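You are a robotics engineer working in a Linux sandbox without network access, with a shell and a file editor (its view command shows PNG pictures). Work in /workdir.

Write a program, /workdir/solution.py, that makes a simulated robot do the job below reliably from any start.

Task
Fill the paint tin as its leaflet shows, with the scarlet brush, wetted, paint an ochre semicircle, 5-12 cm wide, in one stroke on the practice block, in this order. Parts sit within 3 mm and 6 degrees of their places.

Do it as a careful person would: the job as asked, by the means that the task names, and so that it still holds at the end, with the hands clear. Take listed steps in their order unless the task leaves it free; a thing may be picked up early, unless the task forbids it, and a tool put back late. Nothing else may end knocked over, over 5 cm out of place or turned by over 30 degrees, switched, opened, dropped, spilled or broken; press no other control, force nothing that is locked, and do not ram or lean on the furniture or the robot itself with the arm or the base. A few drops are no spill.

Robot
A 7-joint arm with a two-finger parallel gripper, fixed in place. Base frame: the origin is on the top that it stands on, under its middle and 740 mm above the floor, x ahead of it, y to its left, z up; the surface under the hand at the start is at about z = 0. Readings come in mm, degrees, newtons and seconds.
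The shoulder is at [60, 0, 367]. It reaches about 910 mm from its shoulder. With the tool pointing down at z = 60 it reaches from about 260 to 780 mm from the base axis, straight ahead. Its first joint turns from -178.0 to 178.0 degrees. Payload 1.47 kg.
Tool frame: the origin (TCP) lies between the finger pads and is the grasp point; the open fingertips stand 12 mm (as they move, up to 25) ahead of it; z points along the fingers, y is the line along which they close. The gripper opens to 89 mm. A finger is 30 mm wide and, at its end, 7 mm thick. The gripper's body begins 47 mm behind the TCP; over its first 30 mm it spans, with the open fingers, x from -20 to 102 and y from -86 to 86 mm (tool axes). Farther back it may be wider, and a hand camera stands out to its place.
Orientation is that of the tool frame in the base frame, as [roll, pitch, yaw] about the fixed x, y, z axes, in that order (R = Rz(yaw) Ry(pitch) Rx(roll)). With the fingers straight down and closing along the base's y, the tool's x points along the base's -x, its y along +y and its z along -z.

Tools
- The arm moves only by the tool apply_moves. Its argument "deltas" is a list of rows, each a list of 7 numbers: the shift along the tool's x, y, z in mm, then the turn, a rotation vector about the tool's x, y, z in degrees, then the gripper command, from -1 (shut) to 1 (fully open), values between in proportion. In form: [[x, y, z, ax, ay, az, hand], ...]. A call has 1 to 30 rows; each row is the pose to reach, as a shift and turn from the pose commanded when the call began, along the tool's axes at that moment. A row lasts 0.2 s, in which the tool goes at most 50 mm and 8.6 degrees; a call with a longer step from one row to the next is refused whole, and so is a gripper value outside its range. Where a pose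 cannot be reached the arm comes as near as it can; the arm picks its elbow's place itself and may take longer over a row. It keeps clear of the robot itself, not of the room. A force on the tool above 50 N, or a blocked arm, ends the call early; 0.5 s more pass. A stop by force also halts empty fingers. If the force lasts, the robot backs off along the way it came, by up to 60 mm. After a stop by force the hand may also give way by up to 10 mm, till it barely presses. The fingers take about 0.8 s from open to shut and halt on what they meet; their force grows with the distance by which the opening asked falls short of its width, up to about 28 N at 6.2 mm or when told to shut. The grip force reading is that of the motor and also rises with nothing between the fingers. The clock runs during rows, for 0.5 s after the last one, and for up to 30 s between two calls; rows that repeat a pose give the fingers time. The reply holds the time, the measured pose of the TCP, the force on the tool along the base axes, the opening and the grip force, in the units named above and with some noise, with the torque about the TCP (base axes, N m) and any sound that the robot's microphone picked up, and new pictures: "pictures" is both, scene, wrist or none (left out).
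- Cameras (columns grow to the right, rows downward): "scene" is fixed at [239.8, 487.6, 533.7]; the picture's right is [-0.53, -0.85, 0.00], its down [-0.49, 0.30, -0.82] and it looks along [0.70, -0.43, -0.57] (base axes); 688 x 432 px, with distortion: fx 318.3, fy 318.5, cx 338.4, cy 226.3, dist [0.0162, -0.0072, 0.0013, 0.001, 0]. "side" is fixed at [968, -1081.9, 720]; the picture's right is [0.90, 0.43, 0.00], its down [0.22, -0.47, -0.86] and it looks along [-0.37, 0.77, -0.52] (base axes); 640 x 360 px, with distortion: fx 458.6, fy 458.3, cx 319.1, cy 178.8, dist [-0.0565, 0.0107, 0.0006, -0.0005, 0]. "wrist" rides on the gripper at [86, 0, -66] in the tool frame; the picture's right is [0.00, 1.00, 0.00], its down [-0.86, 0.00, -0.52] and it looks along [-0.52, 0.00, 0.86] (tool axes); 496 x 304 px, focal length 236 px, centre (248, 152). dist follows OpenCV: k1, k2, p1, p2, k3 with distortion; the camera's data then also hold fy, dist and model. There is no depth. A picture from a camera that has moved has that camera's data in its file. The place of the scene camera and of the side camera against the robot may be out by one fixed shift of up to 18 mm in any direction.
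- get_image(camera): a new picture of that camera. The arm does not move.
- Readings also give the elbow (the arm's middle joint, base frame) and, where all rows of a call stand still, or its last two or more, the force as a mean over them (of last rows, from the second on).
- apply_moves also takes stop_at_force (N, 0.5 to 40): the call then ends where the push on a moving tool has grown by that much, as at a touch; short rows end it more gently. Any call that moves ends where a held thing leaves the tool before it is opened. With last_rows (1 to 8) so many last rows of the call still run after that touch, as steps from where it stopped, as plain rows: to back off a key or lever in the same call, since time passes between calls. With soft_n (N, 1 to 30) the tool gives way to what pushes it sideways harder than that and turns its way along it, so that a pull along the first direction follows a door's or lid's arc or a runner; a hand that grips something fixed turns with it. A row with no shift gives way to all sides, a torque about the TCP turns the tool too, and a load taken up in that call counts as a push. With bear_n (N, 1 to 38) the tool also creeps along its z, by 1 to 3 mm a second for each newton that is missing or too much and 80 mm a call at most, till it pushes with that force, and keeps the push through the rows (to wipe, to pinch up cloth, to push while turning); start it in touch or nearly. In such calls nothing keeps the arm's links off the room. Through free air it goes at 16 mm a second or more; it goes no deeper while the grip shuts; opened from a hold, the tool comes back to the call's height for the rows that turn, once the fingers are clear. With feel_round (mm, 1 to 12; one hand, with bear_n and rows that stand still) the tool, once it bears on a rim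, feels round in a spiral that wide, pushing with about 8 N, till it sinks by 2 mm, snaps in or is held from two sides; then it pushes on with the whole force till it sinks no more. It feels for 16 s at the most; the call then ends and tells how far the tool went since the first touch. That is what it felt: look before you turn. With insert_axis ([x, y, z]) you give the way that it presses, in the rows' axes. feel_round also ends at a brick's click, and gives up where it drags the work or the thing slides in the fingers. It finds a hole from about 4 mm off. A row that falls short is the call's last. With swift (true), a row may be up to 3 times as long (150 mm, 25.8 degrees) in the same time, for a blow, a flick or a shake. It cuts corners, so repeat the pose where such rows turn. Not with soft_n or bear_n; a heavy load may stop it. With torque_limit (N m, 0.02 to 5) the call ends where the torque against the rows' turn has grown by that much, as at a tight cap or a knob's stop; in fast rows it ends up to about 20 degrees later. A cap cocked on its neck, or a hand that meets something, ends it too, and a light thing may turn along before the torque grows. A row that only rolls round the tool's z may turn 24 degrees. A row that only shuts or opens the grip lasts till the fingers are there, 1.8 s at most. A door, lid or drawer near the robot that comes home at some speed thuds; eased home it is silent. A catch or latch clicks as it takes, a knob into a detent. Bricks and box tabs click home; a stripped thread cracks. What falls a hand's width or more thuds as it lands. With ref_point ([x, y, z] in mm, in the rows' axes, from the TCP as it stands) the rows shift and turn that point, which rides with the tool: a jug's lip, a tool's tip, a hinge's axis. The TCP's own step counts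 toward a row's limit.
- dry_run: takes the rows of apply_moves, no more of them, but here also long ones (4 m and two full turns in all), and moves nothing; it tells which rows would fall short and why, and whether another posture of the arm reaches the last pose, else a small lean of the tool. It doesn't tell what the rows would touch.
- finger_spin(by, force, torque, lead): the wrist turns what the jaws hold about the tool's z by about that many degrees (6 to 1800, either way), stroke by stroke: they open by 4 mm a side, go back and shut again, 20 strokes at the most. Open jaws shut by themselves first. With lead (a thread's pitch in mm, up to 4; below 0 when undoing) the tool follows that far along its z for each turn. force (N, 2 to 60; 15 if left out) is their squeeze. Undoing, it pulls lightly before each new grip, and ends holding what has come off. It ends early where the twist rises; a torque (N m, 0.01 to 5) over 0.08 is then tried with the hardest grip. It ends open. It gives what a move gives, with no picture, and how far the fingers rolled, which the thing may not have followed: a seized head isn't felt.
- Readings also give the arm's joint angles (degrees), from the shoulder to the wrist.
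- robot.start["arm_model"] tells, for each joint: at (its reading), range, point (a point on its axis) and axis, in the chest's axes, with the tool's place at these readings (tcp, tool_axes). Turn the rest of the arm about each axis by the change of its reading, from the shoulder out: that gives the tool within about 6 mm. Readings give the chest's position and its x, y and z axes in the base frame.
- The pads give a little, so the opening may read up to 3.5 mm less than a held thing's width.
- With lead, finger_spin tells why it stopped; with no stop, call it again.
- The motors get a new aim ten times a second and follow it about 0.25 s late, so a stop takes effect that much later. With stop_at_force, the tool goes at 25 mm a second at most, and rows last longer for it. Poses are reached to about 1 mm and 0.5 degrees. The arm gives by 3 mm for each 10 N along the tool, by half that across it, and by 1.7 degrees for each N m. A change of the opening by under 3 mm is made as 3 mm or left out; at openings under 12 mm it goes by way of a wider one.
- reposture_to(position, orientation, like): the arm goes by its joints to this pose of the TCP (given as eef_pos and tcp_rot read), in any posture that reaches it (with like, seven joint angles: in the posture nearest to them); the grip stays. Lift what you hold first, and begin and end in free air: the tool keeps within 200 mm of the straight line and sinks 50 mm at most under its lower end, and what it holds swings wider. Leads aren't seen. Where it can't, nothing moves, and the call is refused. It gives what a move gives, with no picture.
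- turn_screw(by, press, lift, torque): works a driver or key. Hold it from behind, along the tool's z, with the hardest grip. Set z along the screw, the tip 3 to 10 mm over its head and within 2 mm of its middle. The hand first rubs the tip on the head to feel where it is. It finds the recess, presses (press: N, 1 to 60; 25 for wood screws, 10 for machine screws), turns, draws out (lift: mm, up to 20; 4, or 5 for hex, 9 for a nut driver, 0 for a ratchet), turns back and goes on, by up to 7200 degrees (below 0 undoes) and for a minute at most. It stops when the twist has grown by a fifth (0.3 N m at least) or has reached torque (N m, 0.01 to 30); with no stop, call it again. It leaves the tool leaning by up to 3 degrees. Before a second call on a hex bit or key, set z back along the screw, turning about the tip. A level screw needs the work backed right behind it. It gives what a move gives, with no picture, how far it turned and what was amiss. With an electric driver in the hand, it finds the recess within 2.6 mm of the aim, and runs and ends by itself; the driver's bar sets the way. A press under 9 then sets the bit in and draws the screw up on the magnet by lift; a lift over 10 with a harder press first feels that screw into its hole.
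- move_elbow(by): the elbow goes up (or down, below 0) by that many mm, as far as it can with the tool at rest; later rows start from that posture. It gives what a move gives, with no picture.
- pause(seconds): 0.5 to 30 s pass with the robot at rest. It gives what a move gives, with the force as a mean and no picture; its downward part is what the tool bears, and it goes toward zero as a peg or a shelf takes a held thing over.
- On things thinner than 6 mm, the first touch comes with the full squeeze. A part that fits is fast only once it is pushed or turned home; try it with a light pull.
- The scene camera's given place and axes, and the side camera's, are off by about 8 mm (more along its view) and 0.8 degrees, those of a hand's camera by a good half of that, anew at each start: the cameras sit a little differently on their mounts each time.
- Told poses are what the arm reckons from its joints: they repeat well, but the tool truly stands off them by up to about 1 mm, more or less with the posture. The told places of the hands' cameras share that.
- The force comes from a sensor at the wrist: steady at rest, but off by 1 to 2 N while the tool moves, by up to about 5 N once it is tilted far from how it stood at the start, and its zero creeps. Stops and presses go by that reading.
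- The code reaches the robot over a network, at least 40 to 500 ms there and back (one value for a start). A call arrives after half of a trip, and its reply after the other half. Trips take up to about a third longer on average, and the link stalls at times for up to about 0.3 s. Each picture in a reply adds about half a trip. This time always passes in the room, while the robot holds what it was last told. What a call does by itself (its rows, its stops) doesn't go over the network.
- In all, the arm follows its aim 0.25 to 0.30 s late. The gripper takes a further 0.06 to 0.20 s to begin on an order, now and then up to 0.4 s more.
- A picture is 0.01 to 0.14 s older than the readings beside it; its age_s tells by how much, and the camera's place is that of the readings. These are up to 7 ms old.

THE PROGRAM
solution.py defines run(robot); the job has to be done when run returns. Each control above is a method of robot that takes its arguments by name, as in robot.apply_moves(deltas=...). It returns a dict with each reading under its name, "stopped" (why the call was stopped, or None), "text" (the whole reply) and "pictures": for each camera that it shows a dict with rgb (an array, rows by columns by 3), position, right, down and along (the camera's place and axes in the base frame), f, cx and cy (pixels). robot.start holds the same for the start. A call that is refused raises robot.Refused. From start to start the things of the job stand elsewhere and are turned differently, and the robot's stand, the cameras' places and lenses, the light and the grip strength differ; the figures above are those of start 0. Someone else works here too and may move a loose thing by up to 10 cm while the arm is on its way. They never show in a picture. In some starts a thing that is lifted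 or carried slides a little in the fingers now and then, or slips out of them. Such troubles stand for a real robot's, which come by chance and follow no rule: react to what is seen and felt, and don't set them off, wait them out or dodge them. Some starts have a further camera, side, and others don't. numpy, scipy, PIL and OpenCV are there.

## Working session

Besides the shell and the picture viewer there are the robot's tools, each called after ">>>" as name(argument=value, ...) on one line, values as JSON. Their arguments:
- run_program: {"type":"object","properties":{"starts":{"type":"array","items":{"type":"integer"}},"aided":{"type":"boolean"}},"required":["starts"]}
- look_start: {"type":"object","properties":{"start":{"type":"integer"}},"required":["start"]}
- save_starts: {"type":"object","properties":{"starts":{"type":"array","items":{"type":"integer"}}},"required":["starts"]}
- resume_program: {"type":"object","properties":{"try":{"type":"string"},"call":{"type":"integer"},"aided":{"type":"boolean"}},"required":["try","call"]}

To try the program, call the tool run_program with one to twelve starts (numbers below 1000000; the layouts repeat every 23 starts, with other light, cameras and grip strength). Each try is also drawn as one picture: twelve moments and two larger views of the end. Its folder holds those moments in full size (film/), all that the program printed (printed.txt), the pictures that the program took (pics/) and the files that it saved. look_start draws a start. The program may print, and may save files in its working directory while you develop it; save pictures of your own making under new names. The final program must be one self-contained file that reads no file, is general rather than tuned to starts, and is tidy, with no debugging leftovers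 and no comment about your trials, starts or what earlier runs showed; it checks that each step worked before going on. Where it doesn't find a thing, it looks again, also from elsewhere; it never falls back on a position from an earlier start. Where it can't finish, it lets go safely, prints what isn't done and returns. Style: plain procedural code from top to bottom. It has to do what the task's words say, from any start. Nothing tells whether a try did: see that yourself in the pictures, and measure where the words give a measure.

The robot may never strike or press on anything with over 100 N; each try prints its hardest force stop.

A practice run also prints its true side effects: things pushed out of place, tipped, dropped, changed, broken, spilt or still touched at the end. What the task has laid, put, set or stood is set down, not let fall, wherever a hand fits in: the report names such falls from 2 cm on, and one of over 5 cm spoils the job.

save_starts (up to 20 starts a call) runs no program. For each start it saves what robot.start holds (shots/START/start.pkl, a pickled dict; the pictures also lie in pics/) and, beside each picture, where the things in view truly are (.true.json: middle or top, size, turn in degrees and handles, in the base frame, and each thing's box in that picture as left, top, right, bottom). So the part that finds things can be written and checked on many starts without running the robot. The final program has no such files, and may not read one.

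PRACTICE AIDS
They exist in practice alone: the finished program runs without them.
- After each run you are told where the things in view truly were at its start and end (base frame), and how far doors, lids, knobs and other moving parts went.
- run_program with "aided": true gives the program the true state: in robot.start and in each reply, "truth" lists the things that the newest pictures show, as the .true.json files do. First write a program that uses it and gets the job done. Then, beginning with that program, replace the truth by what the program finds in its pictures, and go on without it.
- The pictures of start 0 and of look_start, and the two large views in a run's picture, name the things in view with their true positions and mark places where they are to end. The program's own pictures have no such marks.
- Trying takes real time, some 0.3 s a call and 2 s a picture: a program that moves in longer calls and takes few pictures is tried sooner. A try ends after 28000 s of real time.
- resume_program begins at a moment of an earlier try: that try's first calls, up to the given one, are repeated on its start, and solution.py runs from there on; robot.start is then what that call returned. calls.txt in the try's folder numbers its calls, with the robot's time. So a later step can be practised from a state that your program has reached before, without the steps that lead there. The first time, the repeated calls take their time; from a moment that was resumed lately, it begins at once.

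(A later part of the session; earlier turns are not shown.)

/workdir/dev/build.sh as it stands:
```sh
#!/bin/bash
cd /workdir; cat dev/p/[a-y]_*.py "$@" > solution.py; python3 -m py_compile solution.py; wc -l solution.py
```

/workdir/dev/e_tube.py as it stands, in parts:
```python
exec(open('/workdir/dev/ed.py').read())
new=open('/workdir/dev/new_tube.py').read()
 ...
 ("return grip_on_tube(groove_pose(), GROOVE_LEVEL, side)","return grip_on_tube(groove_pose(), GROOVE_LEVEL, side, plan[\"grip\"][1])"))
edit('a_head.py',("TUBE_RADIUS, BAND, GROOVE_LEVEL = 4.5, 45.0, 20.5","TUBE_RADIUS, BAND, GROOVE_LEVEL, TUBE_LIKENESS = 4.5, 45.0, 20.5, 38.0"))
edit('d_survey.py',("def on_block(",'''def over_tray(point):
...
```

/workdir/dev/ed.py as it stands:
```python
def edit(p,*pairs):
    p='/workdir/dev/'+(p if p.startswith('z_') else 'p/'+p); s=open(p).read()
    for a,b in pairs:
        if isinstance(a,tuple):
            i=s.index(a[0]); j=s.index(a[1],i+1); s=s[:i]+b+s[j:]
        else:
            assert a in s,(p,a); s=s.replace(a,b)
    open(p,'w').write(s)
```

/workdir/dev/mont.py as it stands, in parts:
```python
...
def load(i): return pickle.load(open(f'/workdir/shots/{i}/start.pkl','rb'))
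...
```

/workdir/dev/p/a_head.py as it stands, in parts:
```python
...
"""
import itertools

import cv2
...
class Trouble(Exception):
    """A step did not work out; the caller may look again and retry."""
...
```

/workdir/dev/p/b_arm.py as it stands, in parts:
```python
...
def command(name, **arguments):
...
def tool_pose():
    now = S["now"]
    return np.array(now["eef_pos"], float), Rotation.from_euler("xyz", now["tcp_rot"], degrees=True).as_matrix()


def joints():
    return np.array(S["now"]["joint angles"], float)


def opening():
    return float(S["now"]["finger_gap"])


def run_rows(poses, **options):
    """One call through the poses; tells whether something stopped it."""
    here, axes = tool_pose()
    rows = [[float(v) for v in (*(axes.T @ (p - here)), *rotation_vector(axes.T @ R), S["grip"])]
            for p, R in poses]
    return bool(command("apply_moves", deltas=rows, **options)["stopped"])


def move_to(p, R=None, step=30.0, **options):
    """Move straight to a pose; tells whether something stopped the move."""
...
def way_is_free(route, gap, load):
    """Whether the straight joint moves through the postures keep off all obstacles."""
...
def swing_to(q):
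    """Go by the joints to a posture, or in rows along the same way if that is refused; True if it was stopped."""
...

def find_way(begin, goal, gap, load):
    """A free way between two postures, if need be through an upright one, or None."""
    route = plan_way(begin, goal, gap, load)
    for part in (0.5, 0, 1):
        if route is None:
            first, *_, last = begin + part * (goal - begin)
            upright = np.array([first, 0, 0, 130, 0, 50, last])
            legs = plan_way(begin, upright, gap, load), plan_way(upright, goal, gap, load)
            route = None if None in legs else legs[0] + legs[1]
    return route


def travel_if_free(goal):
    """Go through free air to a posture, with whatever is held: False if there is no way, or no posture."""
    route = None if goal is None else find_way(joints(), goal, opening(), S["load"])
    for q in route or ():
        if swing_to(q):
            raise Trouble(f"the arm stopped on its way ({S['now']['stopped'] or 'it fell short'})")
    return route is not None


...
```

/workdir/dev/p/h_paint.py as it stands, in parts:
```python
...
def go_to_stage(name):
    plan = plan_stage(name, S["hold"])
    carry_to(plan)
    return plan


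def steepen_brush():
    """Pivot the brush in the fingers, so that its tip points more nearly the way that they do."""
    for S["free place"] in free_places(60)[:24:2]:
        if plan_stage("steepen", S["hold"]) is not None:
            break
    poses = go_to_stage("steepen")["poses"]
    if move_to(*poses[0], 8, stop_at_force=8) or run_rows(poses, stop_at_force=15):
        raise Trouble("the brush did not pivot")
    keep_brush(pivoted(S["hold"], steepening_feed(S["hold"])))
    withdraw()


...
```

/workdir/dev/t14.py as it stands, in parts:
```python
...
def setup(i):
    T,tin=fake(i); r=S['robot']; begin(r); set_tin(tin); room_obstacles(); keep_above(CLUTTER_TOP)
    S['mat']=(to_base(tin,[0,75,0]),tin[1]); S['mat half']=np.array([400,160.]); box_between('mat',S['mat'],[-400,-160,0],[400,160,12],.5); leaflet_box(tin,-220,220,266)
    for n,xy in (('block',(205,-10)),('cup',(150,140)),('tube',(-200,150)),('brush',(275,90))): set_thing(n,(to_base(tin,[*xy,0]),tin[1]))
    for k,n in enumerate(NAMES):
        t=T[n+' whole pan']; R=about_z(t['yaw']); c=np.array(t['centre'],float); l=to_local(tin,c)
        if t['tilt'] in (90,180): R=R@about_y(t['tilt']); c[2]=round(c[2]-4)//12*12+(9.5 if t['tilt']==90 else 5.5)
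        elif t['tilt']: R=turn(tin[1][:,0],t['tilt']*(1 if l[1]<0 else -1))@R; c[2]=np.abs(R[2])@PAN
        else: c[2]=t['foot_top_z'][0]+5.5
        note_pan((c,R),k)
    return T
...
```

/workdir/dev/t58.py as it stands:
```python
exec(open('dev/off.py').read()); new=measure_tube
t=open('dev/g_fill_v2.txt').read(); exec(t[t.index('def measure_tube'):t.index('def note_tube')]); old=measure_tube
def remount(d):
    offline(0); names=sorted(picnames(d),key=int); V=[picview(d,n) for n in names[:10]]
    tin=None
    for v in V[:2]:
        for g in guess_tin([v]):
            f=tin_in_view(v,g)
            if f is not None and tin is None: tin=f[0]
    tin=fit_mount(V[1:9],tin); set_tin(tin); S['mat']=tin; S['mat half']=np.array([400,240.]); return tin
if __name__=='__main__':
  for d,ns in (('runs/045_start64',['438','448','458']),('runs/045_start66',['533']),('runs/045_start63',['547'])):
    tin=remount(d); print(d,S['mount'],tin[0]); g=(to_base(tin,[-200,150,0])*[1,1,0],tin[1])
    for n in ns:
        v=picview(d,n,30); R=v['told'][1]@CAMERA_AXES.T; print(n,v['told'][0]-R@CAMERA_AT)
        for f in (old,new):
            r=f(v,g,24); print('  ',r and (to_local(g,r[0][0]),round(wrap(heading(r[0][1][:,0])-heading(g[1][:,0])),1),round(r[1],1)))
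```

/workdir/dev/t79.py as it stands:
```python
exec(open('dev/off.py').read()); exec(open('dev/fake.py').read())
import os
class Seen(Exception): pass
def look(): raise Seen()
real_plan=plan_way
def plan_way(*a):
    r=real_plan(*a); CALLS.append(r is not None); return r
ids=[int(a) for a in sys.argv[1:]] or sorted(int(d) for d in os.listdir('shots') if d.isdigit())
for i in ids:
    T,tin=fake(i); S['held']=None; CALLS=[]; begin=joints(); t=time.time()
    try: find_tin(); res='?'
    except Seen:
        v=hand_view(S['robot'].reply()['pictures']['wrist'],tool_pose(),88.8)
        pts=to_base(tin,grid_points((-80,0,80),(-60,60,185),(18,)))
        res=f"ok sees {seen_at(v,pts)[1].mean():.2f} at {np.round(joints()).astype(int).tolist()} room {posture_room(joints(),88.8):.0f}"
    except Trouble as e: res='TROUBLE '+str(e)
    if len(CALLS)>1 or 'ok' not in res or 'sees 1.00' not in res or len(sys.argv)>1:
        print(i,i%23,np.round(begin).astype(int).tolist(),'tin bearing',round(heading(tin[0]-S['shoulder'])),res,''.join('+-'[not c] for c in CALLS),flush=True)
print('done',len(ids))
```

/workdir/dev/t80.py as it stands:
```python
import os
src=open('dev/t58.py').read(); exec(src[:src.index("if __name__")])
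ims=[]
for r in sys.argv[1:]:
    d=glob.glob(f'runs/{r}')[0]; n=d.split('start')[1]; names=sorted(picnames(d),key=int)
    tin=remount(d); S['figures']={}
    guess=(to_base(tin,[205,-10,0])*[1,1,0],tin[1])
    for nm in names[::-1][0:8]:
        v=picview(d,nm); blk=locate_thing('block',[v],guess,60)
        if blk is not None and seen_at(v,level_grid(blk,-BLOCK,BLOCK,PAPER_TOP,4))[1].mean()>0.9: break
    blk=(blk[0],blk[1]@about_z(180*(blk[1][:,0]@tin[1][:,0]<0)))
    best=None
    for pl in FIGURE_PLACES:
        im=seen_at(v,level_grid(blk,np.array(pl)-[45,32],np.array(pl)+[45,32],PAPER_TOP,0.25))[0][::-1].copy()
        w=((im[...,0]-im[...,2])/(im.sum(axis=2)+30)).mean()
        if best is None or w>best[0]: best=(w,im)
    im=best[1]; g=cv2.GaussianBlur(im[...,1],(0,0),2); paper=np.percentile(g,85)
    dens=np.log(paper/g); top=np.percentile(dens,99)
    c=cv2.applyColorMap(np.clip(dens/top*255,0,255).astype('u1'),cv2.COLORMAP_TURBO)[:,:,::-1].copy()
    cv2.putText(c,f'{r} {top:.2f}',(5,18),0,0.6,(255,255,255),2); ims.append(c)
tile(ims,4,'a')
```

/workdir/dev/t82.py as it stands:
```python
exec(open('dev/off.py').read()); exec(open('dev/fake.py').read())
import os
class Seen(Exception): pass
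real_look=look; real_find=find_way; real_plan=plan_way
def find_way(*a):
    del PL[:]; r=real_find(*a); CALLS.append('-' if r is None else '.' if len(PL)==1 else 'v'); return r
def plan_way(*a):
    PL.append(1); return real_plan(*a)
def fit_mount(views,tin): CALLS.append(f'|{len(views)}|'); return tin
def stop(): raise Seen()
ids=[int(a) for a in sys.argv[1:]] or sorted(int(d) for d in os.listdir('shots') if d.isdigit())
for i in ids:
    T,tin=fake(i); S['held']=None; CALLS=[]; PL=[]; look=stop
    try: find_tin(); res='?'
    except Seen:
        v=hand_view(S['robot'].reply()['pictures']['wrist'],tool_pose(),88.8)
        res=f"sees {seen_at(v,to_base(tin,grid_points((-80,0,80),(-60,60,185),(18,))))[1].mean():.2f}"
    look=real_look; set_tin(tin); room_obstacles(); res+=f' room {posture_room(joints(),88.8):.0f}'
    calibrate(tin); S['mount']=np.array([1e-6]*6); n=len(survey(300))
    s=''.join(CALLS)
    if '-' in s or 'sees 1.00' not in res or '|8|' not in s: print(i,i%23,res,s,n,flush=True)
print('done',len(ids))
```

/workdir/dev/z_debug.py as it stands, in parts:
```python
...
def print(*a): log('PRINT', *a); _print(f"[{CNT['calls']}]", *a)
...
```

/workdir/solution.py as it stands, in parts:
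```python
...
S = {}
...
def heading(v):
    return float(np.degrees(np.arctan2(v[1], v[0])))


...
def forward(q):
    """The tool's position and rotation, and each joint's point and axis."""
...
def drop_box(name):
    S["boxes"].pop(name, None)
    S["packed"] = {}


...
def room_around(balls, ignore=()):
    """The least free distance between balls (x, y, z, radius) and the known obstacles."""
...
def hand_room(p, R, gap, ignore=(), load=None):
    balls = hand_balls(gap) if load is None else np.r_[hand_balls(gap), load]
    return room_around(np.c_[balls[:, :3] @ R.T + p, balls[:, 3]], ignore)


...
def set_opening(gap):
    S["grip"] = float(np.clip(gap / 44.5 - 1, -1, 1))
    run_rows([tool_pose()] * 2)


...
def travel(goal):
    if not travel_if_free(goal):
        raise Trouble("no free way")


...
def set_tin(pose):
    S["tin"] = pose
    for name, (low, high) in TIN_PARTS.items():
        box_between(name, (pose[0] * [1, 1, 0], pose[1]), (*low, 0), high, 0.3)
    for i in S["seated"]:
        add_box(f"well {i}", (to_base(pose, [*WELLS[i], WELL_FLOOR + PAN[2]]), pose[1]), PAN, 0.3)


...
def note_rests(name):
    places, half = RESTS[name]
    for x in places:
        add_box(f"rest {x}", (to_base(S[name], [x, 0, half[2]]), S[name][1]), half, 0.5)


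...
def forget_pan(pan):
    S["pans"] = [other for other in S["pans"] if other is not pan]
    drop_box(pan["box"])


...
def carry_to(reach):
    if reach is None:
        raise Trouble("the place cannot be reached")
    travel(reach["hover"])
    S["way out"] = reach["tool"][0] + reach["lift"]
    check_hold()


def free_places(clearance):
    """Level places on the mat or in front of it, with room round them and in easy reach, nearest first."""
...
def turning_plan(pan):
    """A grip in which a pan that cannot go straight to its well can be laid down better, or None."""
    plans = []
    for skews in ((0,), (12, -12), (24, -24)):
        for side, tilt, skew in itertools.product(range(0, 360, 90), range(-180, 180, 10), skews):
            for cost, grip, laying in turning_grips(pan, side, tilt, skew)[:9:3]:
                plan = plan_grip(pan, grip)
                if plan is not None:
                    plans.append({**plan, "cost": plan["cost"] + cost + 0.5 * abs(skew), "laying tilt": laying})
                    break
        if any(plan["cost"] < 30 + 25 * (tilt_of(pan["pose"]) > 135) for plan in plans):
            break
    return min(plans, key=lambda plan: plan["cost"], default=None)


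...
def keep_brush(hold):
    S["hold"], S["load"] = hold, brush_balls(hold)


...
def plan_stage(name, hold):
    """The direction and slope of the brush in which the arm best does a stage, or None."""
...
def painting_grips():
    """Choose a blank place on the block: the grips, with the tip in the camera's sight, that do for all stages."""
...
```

```bash
cd /workdir; grep -n "swing_to" solution.py; cat > dev/t92.py <<'E'
import pickle,sys
exec(open('/workdir/dev/sol_v6.py').read())
np.set_printoptions(suppress=True, precision=0, linewidth=170)
S.update(pickle.load(open('/workdir/runs/080_start124/state.pkl','rb'))); S['packed']={}
a=np.array([-74.3, 20.7, 116.3, 156.1, 3.4, 61.5, -48.5]); b=np.array([16,-15,18,154,11,60,-31.])
for t in np.linspace(0,1,11):
    p,R=forward(a+t*(b-a))[:2]; L=S['load']; B=np.c_[L[:,:3]@R.T+p,L[:,3]]
    print(round(t,1),p,'tip',B[0,:3],'brush room',round(room_around(B)),'hand',round(hand_room(p,R,10)))
E
python3 dev/t92.py
cat > dev/t93.py <<'E'
__name__='x'; exec(open('dev/t14.py').read())
np.set_printoptions(suppress=True, precision=0, linewidth=200)
for i in map(int,sys.argv[1:]):
    setup(i)
    for p in list(S['pans']): forget_pan(p)
    S['seated']=set(range(12)); set_tin(S['tin']); drop_box('tube'); note_rests('brush'); S['brush home']=S['brush']; out=[]
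    plan=min(painting_grips(),key=lambda p:p["cost"]); set_opening(30); travel(plan['hover']); drop_box('brush'); set_opening(10); S['width']=0; keep_brush(plan['hold'])
    t=time.time(); P=free_places(60)
    for S['free place'] in P[:60:3]:
        p=plan_stage('steepen',S['hold']); out.append('-' if p is None else f"{p['cost']:.0f}@{heading(S['free place']-S['shoulder']):.0f}")
    print(i,S['tin'][0][:2],len(P),round(time.time()-t),' '.join(out),flush=True)
E
(python3 dev/t93.py 0 1 2 3 4 5 6 7 8 9 10 11 > /tmp/o1 & python3 dev/t93.py 12 13 14 15 16 17 18 19 20 21 22 > /tmp/o2; wait); cat /tmp/o1 /tmp/o2
```

```text
371:def swing_to(q):
404:        if swing_to(q):
0.0 [160. 196. 182.] tip [111. 262. 118.] brush room 33 hand 50
0.1 [156. 184. 165.] tip [108. 246.  97.] brush room 8 hand 32
0.2 [156. 171. 152.] tip [110. 228.  79.] brush room -14 hand 19
0.3 [161. 157. 142.] tip [119. 211.  64.] brush room -21 hand 13
0.4 [170. 146. 137.] tip [133. 196.  53.] brush room -8 hand 14
0.5 [183. 137. 136.] tip [153. 184.  48.] brush room 10 hand 21
0.6 [198. 132. 140.] tip [177. 177.  48.] brush room 13 hand 37
0.7 [215. 132. 148.] tip [202. 176.  54.] brush room 19 hand 55
0.8 [231. 136. 160.] tip [227. 181.  66.] brush room 31 hand 75
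0.9 [246. 143. 176.] tip [251. 191.  84.] brush room 49 hand 95
1.0 [258. 154. 195.] tip [271. 206. 106.] brush room 70 hand 107
0 [ 501. -149.] 107 18 39@-38 42@-39 44@-37 42@-41 42@-41 43@-40 45@-40 47@-39 52@-36 43@-42 45@-42 41@-45 41@-45 46@-45 50@-42 45@-45 59@-7 51@3 58@-34 54@-42
1 [490. 230.] 115 16 39@9 39@10 40@10 43@7 42@7 40@8 38@5 38@5 39@5 45@9 40@3 47@9 40@3 45@6 42@3 52@40 46@48 52@14 49@7 52@44
2 [490. 230.] 115 16 39@9 39@10 40@10 43@7 42@7 40@8 38@5 38@5 39@5 45@9 40@3 47@9 40@3 45@6 42@3 52@40 46@48 52@14 49@7 52@44
3 [230. 360.] 75 13 - - - 61@89 - 54@87 47@70 48@67 45@74 51@63 55@92 49@71 50@73 50@66 55@95 47@87 53@95 49@92 45@87 49@94
4 [227. 415.] 59 13 - 63@87 57@87 54@87 56@90 60@93 49@87 51@90 53@92 58@95 56@95 47@90 51@95 47@92 46@92 46@92 49@88 50@90 50@92 52@91
5 [230. 360.] 74 13 - - - 61@89 - 54@87 47@70 48@67 45@74 51@63 55@92 49@71 50@73 50@66 55@95 47@87 53@95 49@92 45@87 49@94
6 [429.  81.] 86 15 60@-45 - - 61@39 44@23 46@15 59@40 49@12 - 49@10 50@16 50@14 49@13 52@38 60@45 50@17 52@40 51@21 48@25 50@41
7 [490. 230.] 115 15 39@9 39@10 40@10 43@7 42@6 40@8 39@5 38@5 39@5 45@9 40@3 47@9 40@3 45@6 42@3 52@40 46@48 52@14 49@7 52@44
8 [423.  85.] 78 14 61@-40 - - 61@40 44@23 - 56@38 - 47@20 46@18 56@40 50@14 49@13 51@38 51@11 48@24 55@43 51@21 48@25 49@41
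9 [230. 310.] 99 12 52@5 64@86 47@86 37@66 - 40@61 - 38@69 38@71 40@63 - - - 38@70 38@72 39@74 48@92 - 42@69 41@73
10 [469. 195.] 50 12 - 61@44 - 58@47 55@47 59@50 - 50@47 52@49 56@52 44@44 48@49 45@49 45@48 49@46 50@50 52@48
11 [417.  92.] 90 14 61@-39 - - - 44@22 46@18 46@16 - 47@21 46@19 57@42 60@45 49@9 57@45 50@12 48@26 50@16 50@15 51@23 48@26
12 [ 509. -184.] 107 18 41@-41 39@-40 42@-40 40@-43 39@-42 41@-42 42@-42 47@-39 44@-42 40@-47 46@-42 40@-47 49@-38 51@-10 49@-5 42@-47 50@-42 44@1 46@-47 43@3
13 [230. 360.] 74 14 - - - 61@89 - 54@87 47@70 48@67 45@74 51@63 55@92 49@71 50@73 50@66 55@95 47@87 53@95 49@92 45@87 49@94
14 [230. 410.] 58 13 61@21 - 58@87 55@87 52@87 54@89 56@92 61@95 50@89 50@74 50@76 54@95 46@89 50@94 49@87 50@89 48@92 52@88 50@90 50@93
15 [242. 354.] 62 15 61@12 64@87 62@91 48@67 59@91 47@64 61@94 48@68 48@66 52@65 56@93 50@69 49@73 48@88 50@75 45@88 45@89 50@89 49@91 50@91
16 [230. 310.] 99 13 52@5 65@86 47@86 37@66 - 40@61 - 38@69 38@71 40@63 - - - 38@70 38@72 39@74 48@92 - 42@69 41@73
17 [ 509. -184.] 107 15 41@-41 39@-40 42@-40 40@-43 39@-42 41@-42 42@-42 47@-39 44@-42 40@-47 46@-42 40@-47 49@-38 51@-10 49@-5 42@-47 50@-42 44@1 46@-47 43@3
18 [505. 238.] 121 15 47@10 39@10 40@11 39@8 39@8 41@9 42@9 45@13 44@10 42@3 46@10 38@4 49@14 48@42 45@46 42@4 49@11 41@51 46@5 39@53
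19 [237. 349.] 76 13 - - 63@88 - 55@85 45@69 48@65 47@63 54@88 51@59 58@94 51@58 52@64 56@94 47@86 54@93 50@74 52@93 47@90 45@86
20 [453. 127.] 66 14 61@-31 - 59@39 57@39 - 58@42 53@40 48@24 51@20 51@19 61@47 49@25 48@27 55@47 53@47 47@42 46@45 48@41 48@43 49@45
21 [230. 310.] 99 12 52@5 65@86 47@86 37@66 - 40@61 - 38@69 38@71 40@63 - - - 38@70 38@72 39@74 48@92 - 42@69 41@73
22 [490. 230.] 115 16 39@9 39@10 40@10 43@7 42@6 40@8 39@5 38@5 39@5 45@9 40@3 47@9 40@3 45@6 42@3 52@40 46@48 52@14 49@7 52@44
```

```bash
cd /workdir && python3 - <<'E'
exec(open('/workdir/dev/ed.py').read())
edit('b_arm.py',(('def swing_to(q):','def find_way('),'''def swing(begin, end):
    """Go along one leg of a way; tells whether something stopped the arm.

    It goes by its joints. Where that is refused, or is not free from a posture that the arm has taken up
    by itself, the tool follows the planned leg in rows.
    """
    p, R = forward(end)[:2]
    if np.abs(joints() - begin).max() < 20 or way_is_free([joints(), end], opening(), S["load"]):
        with contextlib.suppress(Trouble):
            angles = Rotation.from_matrix(R).as_euler("xyz", degrees=True).tolist()
            return bool(command("reposture_to", position=p.tolist(), orientation=angles, like=end.tolist())["stopped"])
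    count = int(np.abs(end - begin) @ [3, 3, 2, 2, 1, 1, 1] / 7) + 3
    way = [forward(begin + t * (end - begin))[:2] for t in np.linspace(0, 1, count)]
    for first in range(0, count, 20):
        poses = way[first:first + 20]
        if run_rows(poses + poses[-1:]) or np.linalg.norm(tool_pose()[0] - poses[-1][0]) > 5:
            return True
    return False


'''),
('''    for q in route or ():
        if swing_to(q):
            raise Trouble(f"the arm stopped on its way ({S['now']['stopped'] or 'it fell short'})")
    return route is not None
''','''    if route is None:
        return False
    for begin, end in zip([joints()] + route, route):
        if swing(begin, end):
            raise Trouble(f"the arm stopped on its way ({S['now']['stopped'] or 'it fell short'})")
    return True
'''))
edit('a_head.py',('import itertools\n','import contextlib\nimport itertools\n'))
edit('h_paint.py',('''    for S["free place"] in free_places(60)[:24:2]:
        if plan_stage("steepen", S["hold"]) is not None:
            break
    poses = go_to_stage("steepen")["poses"]
    if move_to(*poses[0], 8, stop_at_force=8) or run_rows(poses, stop_at_force=15):
''','''    plans = []
    for S["free place"] in free_places(60)[S["chance"].integers(3):39:3]:
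        plans.append(plan_stage("steepen", S["hold"]))
    plan = min(filter(None, plans), key=lambda option: option["cost"], default=None)
    carry_to(plan)
    if move_to(*plan["poses"][0], 8, stop_at_force=8) or run_rows(plan["poses"], stop_at_force=15):
'''))
E
dev/build.sh; diff dev/sol_v6.py solution.py; awk 'length>120' solution.py; grep -n "begin" solution.py | head -40; cat dev/off.py | head -20; python3 dev/review.py 078
```

```text
2263 solution.py
5a6
> import contextlib
371,385c372,389
< def swing_to(q):
<     """Go by the joints to a posture, or in rows along the same way if that is refused; True if it was stopped."""
<     p, R = forward(q)[:2]
<     try:
<         return bool(command("reposture_to", position=p.tolist(), like=q.tolist(),
<                             orientation=Rotation.from_matrix(R).as_euler("xyz", degrees=True).tolist())["stopped"])
<     except Trouble:
<         begin = joints()
<         count = int(np.abs(q - begin) @ [3, 3, 2, 2, 1, 1, 1] / 7) + 3
<         way = [forward(begin + t * (q - begin))[:2] for t in np.linspace(0, 1, count)]
<         for first in range(0, count, 20):
<             poses = way[first:first + 20]
<             if run_rows(poses + poses[-1:]) or np.linalg.norm(tool_pose()[0] - poses[-1][0]) > 5:
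<                 return True
<         return False
---
> def swing(begin, end):
>     """Go along one leg of a way; tells whether something stopped the arm.
> 
>     It goes by its joints. Where that is refused, or is not free from a posture that the arm has taken up
>     by itself, the tool follows the planned leg in rows.
>     """
>     p, R = forward(end)[:2]
>     if np.abs(joints() - begin).max() < 20 or way_is_free([joints(), end], opening(), S["load"]):
>         with contextlib.suppress(Trouble):
>             angles = Rotation.from_matrix(R).as_euler("xyz", degrees=True).tolist()
>             return bool(command("reposture_to", position=p.tolist(), orientation=angles, like=end.tolist())["stopped"])
>     count = int(np.abs(end - begin) @ [3, 3, 2, 2, 1, 1, 1] / 7) + 3
>     way = [forward(begin + t * (end - begin))[:2] for t in np.linspace(0, 1, count)]
>     for first in range(0, count, 20):
>         poses = way[first:first + 20]
>         if run_rows(poses + poses[-1:]) or np.linalg.norm(tool_pose()[0] - poses[-1][0]) > 5:
>             return True
>     return False
403,404c407,410
<     for q in route or ():
<         if swing_to(q):
---
>     if route is None:
>         return False
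>     for begin, end in zip([joints()] + route, route):
>         if swing(begin, end):
406c412
<     return route is not None
---
>     return True
2063,2067c2069,2074
<     for S["free place"] in free_places(60)[:24:2]:
<         if plan_stage("steepen", S["hold"]) is not None:
<             break
<     poses = go_to_stage("steepen")["poses"]
<     if move_to(*poses[0], 8, stop_at_force=8) or run_rows(poses, stop_at_force=15):
---
>     plans = []
>     for S["free place"] in free_places(60)[S["chance"].integers(3):39:3]:
>         plans.append(plan_stage("steepen", S["hold"]))
>     plan = min(filter(None, plans), key=lambda option: option["cost"], default=None)
>     carry_to(plan)
>     if move_to(*plan["poses"][0], 8, stop_at_force=8) or run_rows(plan["poses"], stop_at_force=15):
352:def plan_way(begin, goal, gap, load):
353:    """Postures from begin to goal, over the lowest of several arches that is free."""
354:    start, end = forward(begin)[0], forward(goal)[0]
355:    count = int(np.ceil(np.abs((goal - begin) * [1 / 30, 1 / 25, 1 / 45, 1 / 40, 1 / 60, 1 / 45, 1 / 165]).max()))
358:        route = [begin]
360:            q = begin + t * (goal - begin)
372:def swing(begin, end):
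379:    if np.abs(joints() - begin).max() < 20 or way_is_free([joints(), end], opening(), S["load"]):
383:    count = int(np.abs(end - begin) @ [3, 3, 2, 2, 1, 1, 1] / 7) + 3
384:    way = [forward(begin + t * (end - begin))[:2] for t in np.linspace(0, 1, count)]
392:def find_way(begin, goal, gap, load):
394:    route = plan_way(begin, goal, gap, load)
397:            first, *_, last = begin + part * (goal - begin)
399:            legs = plan_way(begin, upright, gap, load), plan_way(upright, goal, gap, load)
409:    for begin, end in zip([joints()] + route, route):
410:        if swing(begin, end):
1913:    """Note how far the brush has slid in the fingers, by where its scarlet handle begins."""
2204:def begin(robot):
2248:    begin(robot)
import sys,glob,pickle,time
sys.path.insert(0,'/workdir/dev')
for f in sorted(glob.glob('/workdir/dev/p/[a-y]_*.py')): exec(compile(open(f).read(),f,'exec'))
from mont import load
from tr import truth
np.set_printoptions(suppress=True,precision=2,linewidth=170)
def offline(i):
    s=load(i); S.clear(); S.update(now=s, grip=1.0, load=None, boxes={}, packed={}, hands={}, mount=np.zeros(6), seated=set(), pans=[], chance=np.random.default_rng(0), edges=pan_edges())
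    learn_arm(s); stand_obstacles(); return s

import json
def data(i):
    f=sorted(glob.glob(f'/workdir/runs/*_start{i}/data.pkl'))[-1]; D=pickle.load(open(f,'rb')); offline(i); S['mount']=D['mount']; set_tin(D['tin'])
    for v in D['survey']+D['cup']+[v for n,vs in D['close'] for v in vs]: v['rgb']=v['rgb'].astype('f4')
    S['white']=white_balance(D['survey'])
    return D
def picview(d,n,gap=88.8):
    p=json.load(open(f'{d}/pics/{n}_wrist.json')); p['rgb']=cv2.imread(f'{d}/pics/{n}_wrist.png')[:,:,::-1]
    v=make_view(p); R=v['told'][1]@CAMERA_AXES.T
    return hand_view(p,(v['told'][0]-R@CAMERA_AT,R),gap)
115 figures (w x h mm): [(76.0, 47.0)] rgb [175. 141.  68.]
116 figures (w x h mm): [(78.0, 47.5)] rgb [196. 127.  29.]
117 figures (w x h mm): [(79.0, 47.5)] rgb [185. 154.  81.]
118 figures (w x h mm): [(75.5, 49.0)] rgb [204. 147.  43.]
119 figures (w x h mm): [(79.0, 48.0)] rgb [186. 130.  36.]
120 figures (w x h mm): [(76.5, 49.0)] rgb [191. 139.  38.]
121 figures (w x h mm): [(77.0, 46.5)] rgb [218. 178.  86.]
122 figures (w x h mm): [(77.0, 47.5)] rgb [176. 117.  40.]
123 figures (w x h mm): [(79.0, 47.5)] rgb [204. 144.  56.]
124 not done
125 figures (w x h mm): [(80.0, 48.5)] rgb [196. 139.  59.]
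```

View /workdir/v/a.png

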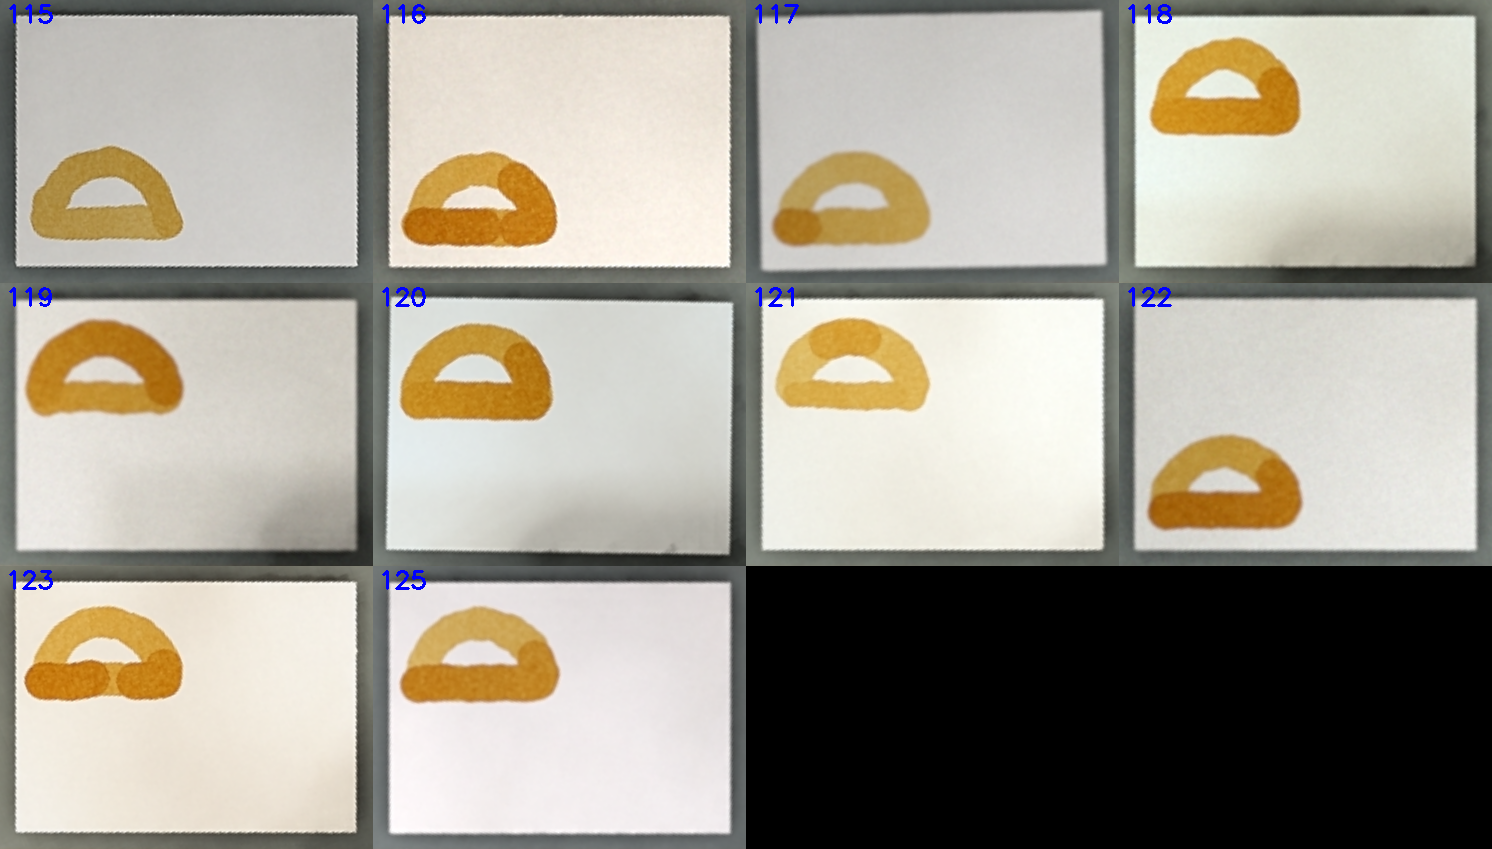

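```bash
cd /workdir && sed -i 's/^def begin(robot):/def set_up(robot):/; s/^    begin(robot)$/    set_up(robot)/' dev/p/y_main.py && sed -i 's/begin(r)/set_up(r)/; s/begin(robot)/set_up(robot)/' dev/t14.py dev/t82.py dev/t79.py; dev/build.sh; (python3 dev/t83.py 0 1 3 4 5 6 8 9 10 11 > /tmp/o1 & python3 dev/t83.py 12 13 14 15 16 18 19 20 21 22 > /tmp/o2; wait); cat /tmp/o1 /tmp/o2
```

```text
2263 solution.py
0 23 (-40, -28) t-19 | dip y-95 s50 c2 m69(j2) | rub y-15 s40 c1 m33(j7) | stroke y-115 s27 c50 m56(j2) | chat 0.36
1 19 (-40, -28) t-22 | dip y-80 s50 c2 m62(j2) | rub y-20 s40 c1 m39(j7) | stroke y-120 s27 c47 m51(j2) | chat 0.34
3 20 (-40, 28) t0 | dip y90 s50 c4 m32(j7) | rub y110 s40 c1 m28(j7) | stroke y30 s35 c80 m11(j4) | chat 0.41
4 20 (-40, 28) t0 | dip y91 s50 c4 m38(j7) | rub y111 s40 c1 m32(j7) | stroke y11 s27 c75 m9(j4) | chat 0.39
5 21 (-40, 28) t0 | dip y90 s50 c4 m32(j7) | rub y110 s40 c1 m28(j7) | stroke y30 s35 c79 m11(j4) | chat 0.41
6 24 (-40, 28) t0 | dip y-86 s50 c4 m28(j4) | rub y-26 s40 c1 m25(j4) | stroke y-146 s35 c78 m9(j4) | chat 0.39
8 23 (-40, 28) t0 | dip y-84 s50 c4 m25(j4) | rub y-24 s40 c1 m24(j4) | stroke y-124 s35 c78 m9(j4) | chat 0.39
9 22 (-40, 28) t-22 | dip y-70 s50 c2 m21(j4) | rub y-30 s40 c0 m20(j4) | stroke y30 s31 c72 m9(j4) | chat 0.38
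10 25 (-40, 28) t0 | dip y-4 s50 c4 m32(j4) | rub y-24 s40 c0 m39(j4) | stroke y-124 s27 c78 m16(j4) | chat 0.32
11 23 (-40, 28) t0 | dip y-85 s50 c4 m24(j4) | rub y-25 s40 c1 m23(j4) | stroke y-125 s35 c78 m9(j4) | chat 0.40
12 20 (-40, -28) t-22 | dip y-95 s50 c2 m65(j2) | rub y-15 s40 c1 m30(j7) | stroke y-115 s27 c49 m52(j2) | chat 0.36
13 20 (-40, 28) t0 | dip y90 s50 c4 m32(j7) | rub y110 s40 c1 m28(j7) | stroke y30 s35 c79 m11(j4) | chat 0.41
14 21 (-40, 28) t0 | dip y90 s50 c4 m37(j7) | rub y110 s40 c1 m31(j7) | stroke y10 s27 c76 m9(j4) | chat 0.39
15 22 (-40, 28) t0 | dip y89 s50 c4 m30(j7) | rub y109 s40 c1 m27(j7) | stroke y29 s35 c83 m13(j4) | chat 0.41
16 22 (-40, 28) t-22 | dip y-70 s50 c2 m21(j4) | rub y-30 s40 c0 m20(j4) | stroke y30 s31 c72 m9(j4) | chat 0.38
18 17 (-40, -28) t-22 | dip y-80 s50 c2 m57(j2) | rub y-20 s40 c1 m39(j7) | stroke y-120 s27 c47 m47(j2) | chat 0.34
19 21 (-40, 28) t0 | dip y92 s50 c4 m30(j7) | rub y112 s40 c1 m27(j7) | stroke y32 s35 c78 m11(j4) | chat 0.40
20 24 (-40, 28) t0 | dip y95 s50 c5 m26(j7) | rub y95 s40 c2 m40(j7) | stroke y15 s35 c81 m11(j4) | chat 0.43
21 22 (-40, 28) t-22 | dip y-70 s50 c2 m21(j4) | rub y-30 s40 c0 m20(j4) | stroke y30 s31 c72 m9(j4) | chat 0.38
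22 20 (-40, -28) t-22 | dip y-80 s50 c2 m62(j2) | rub y-20 s40 c1 m39(j7) | stroke y-120 s27 c47 m51(j2) | chat 0.34
```

```bash
cd /workdir && cp solution.py dev/sol_v7.py; python3 dev/t80.py 078_start116 078_start117 078_start121 078_start123
```

```text
(no output)
```

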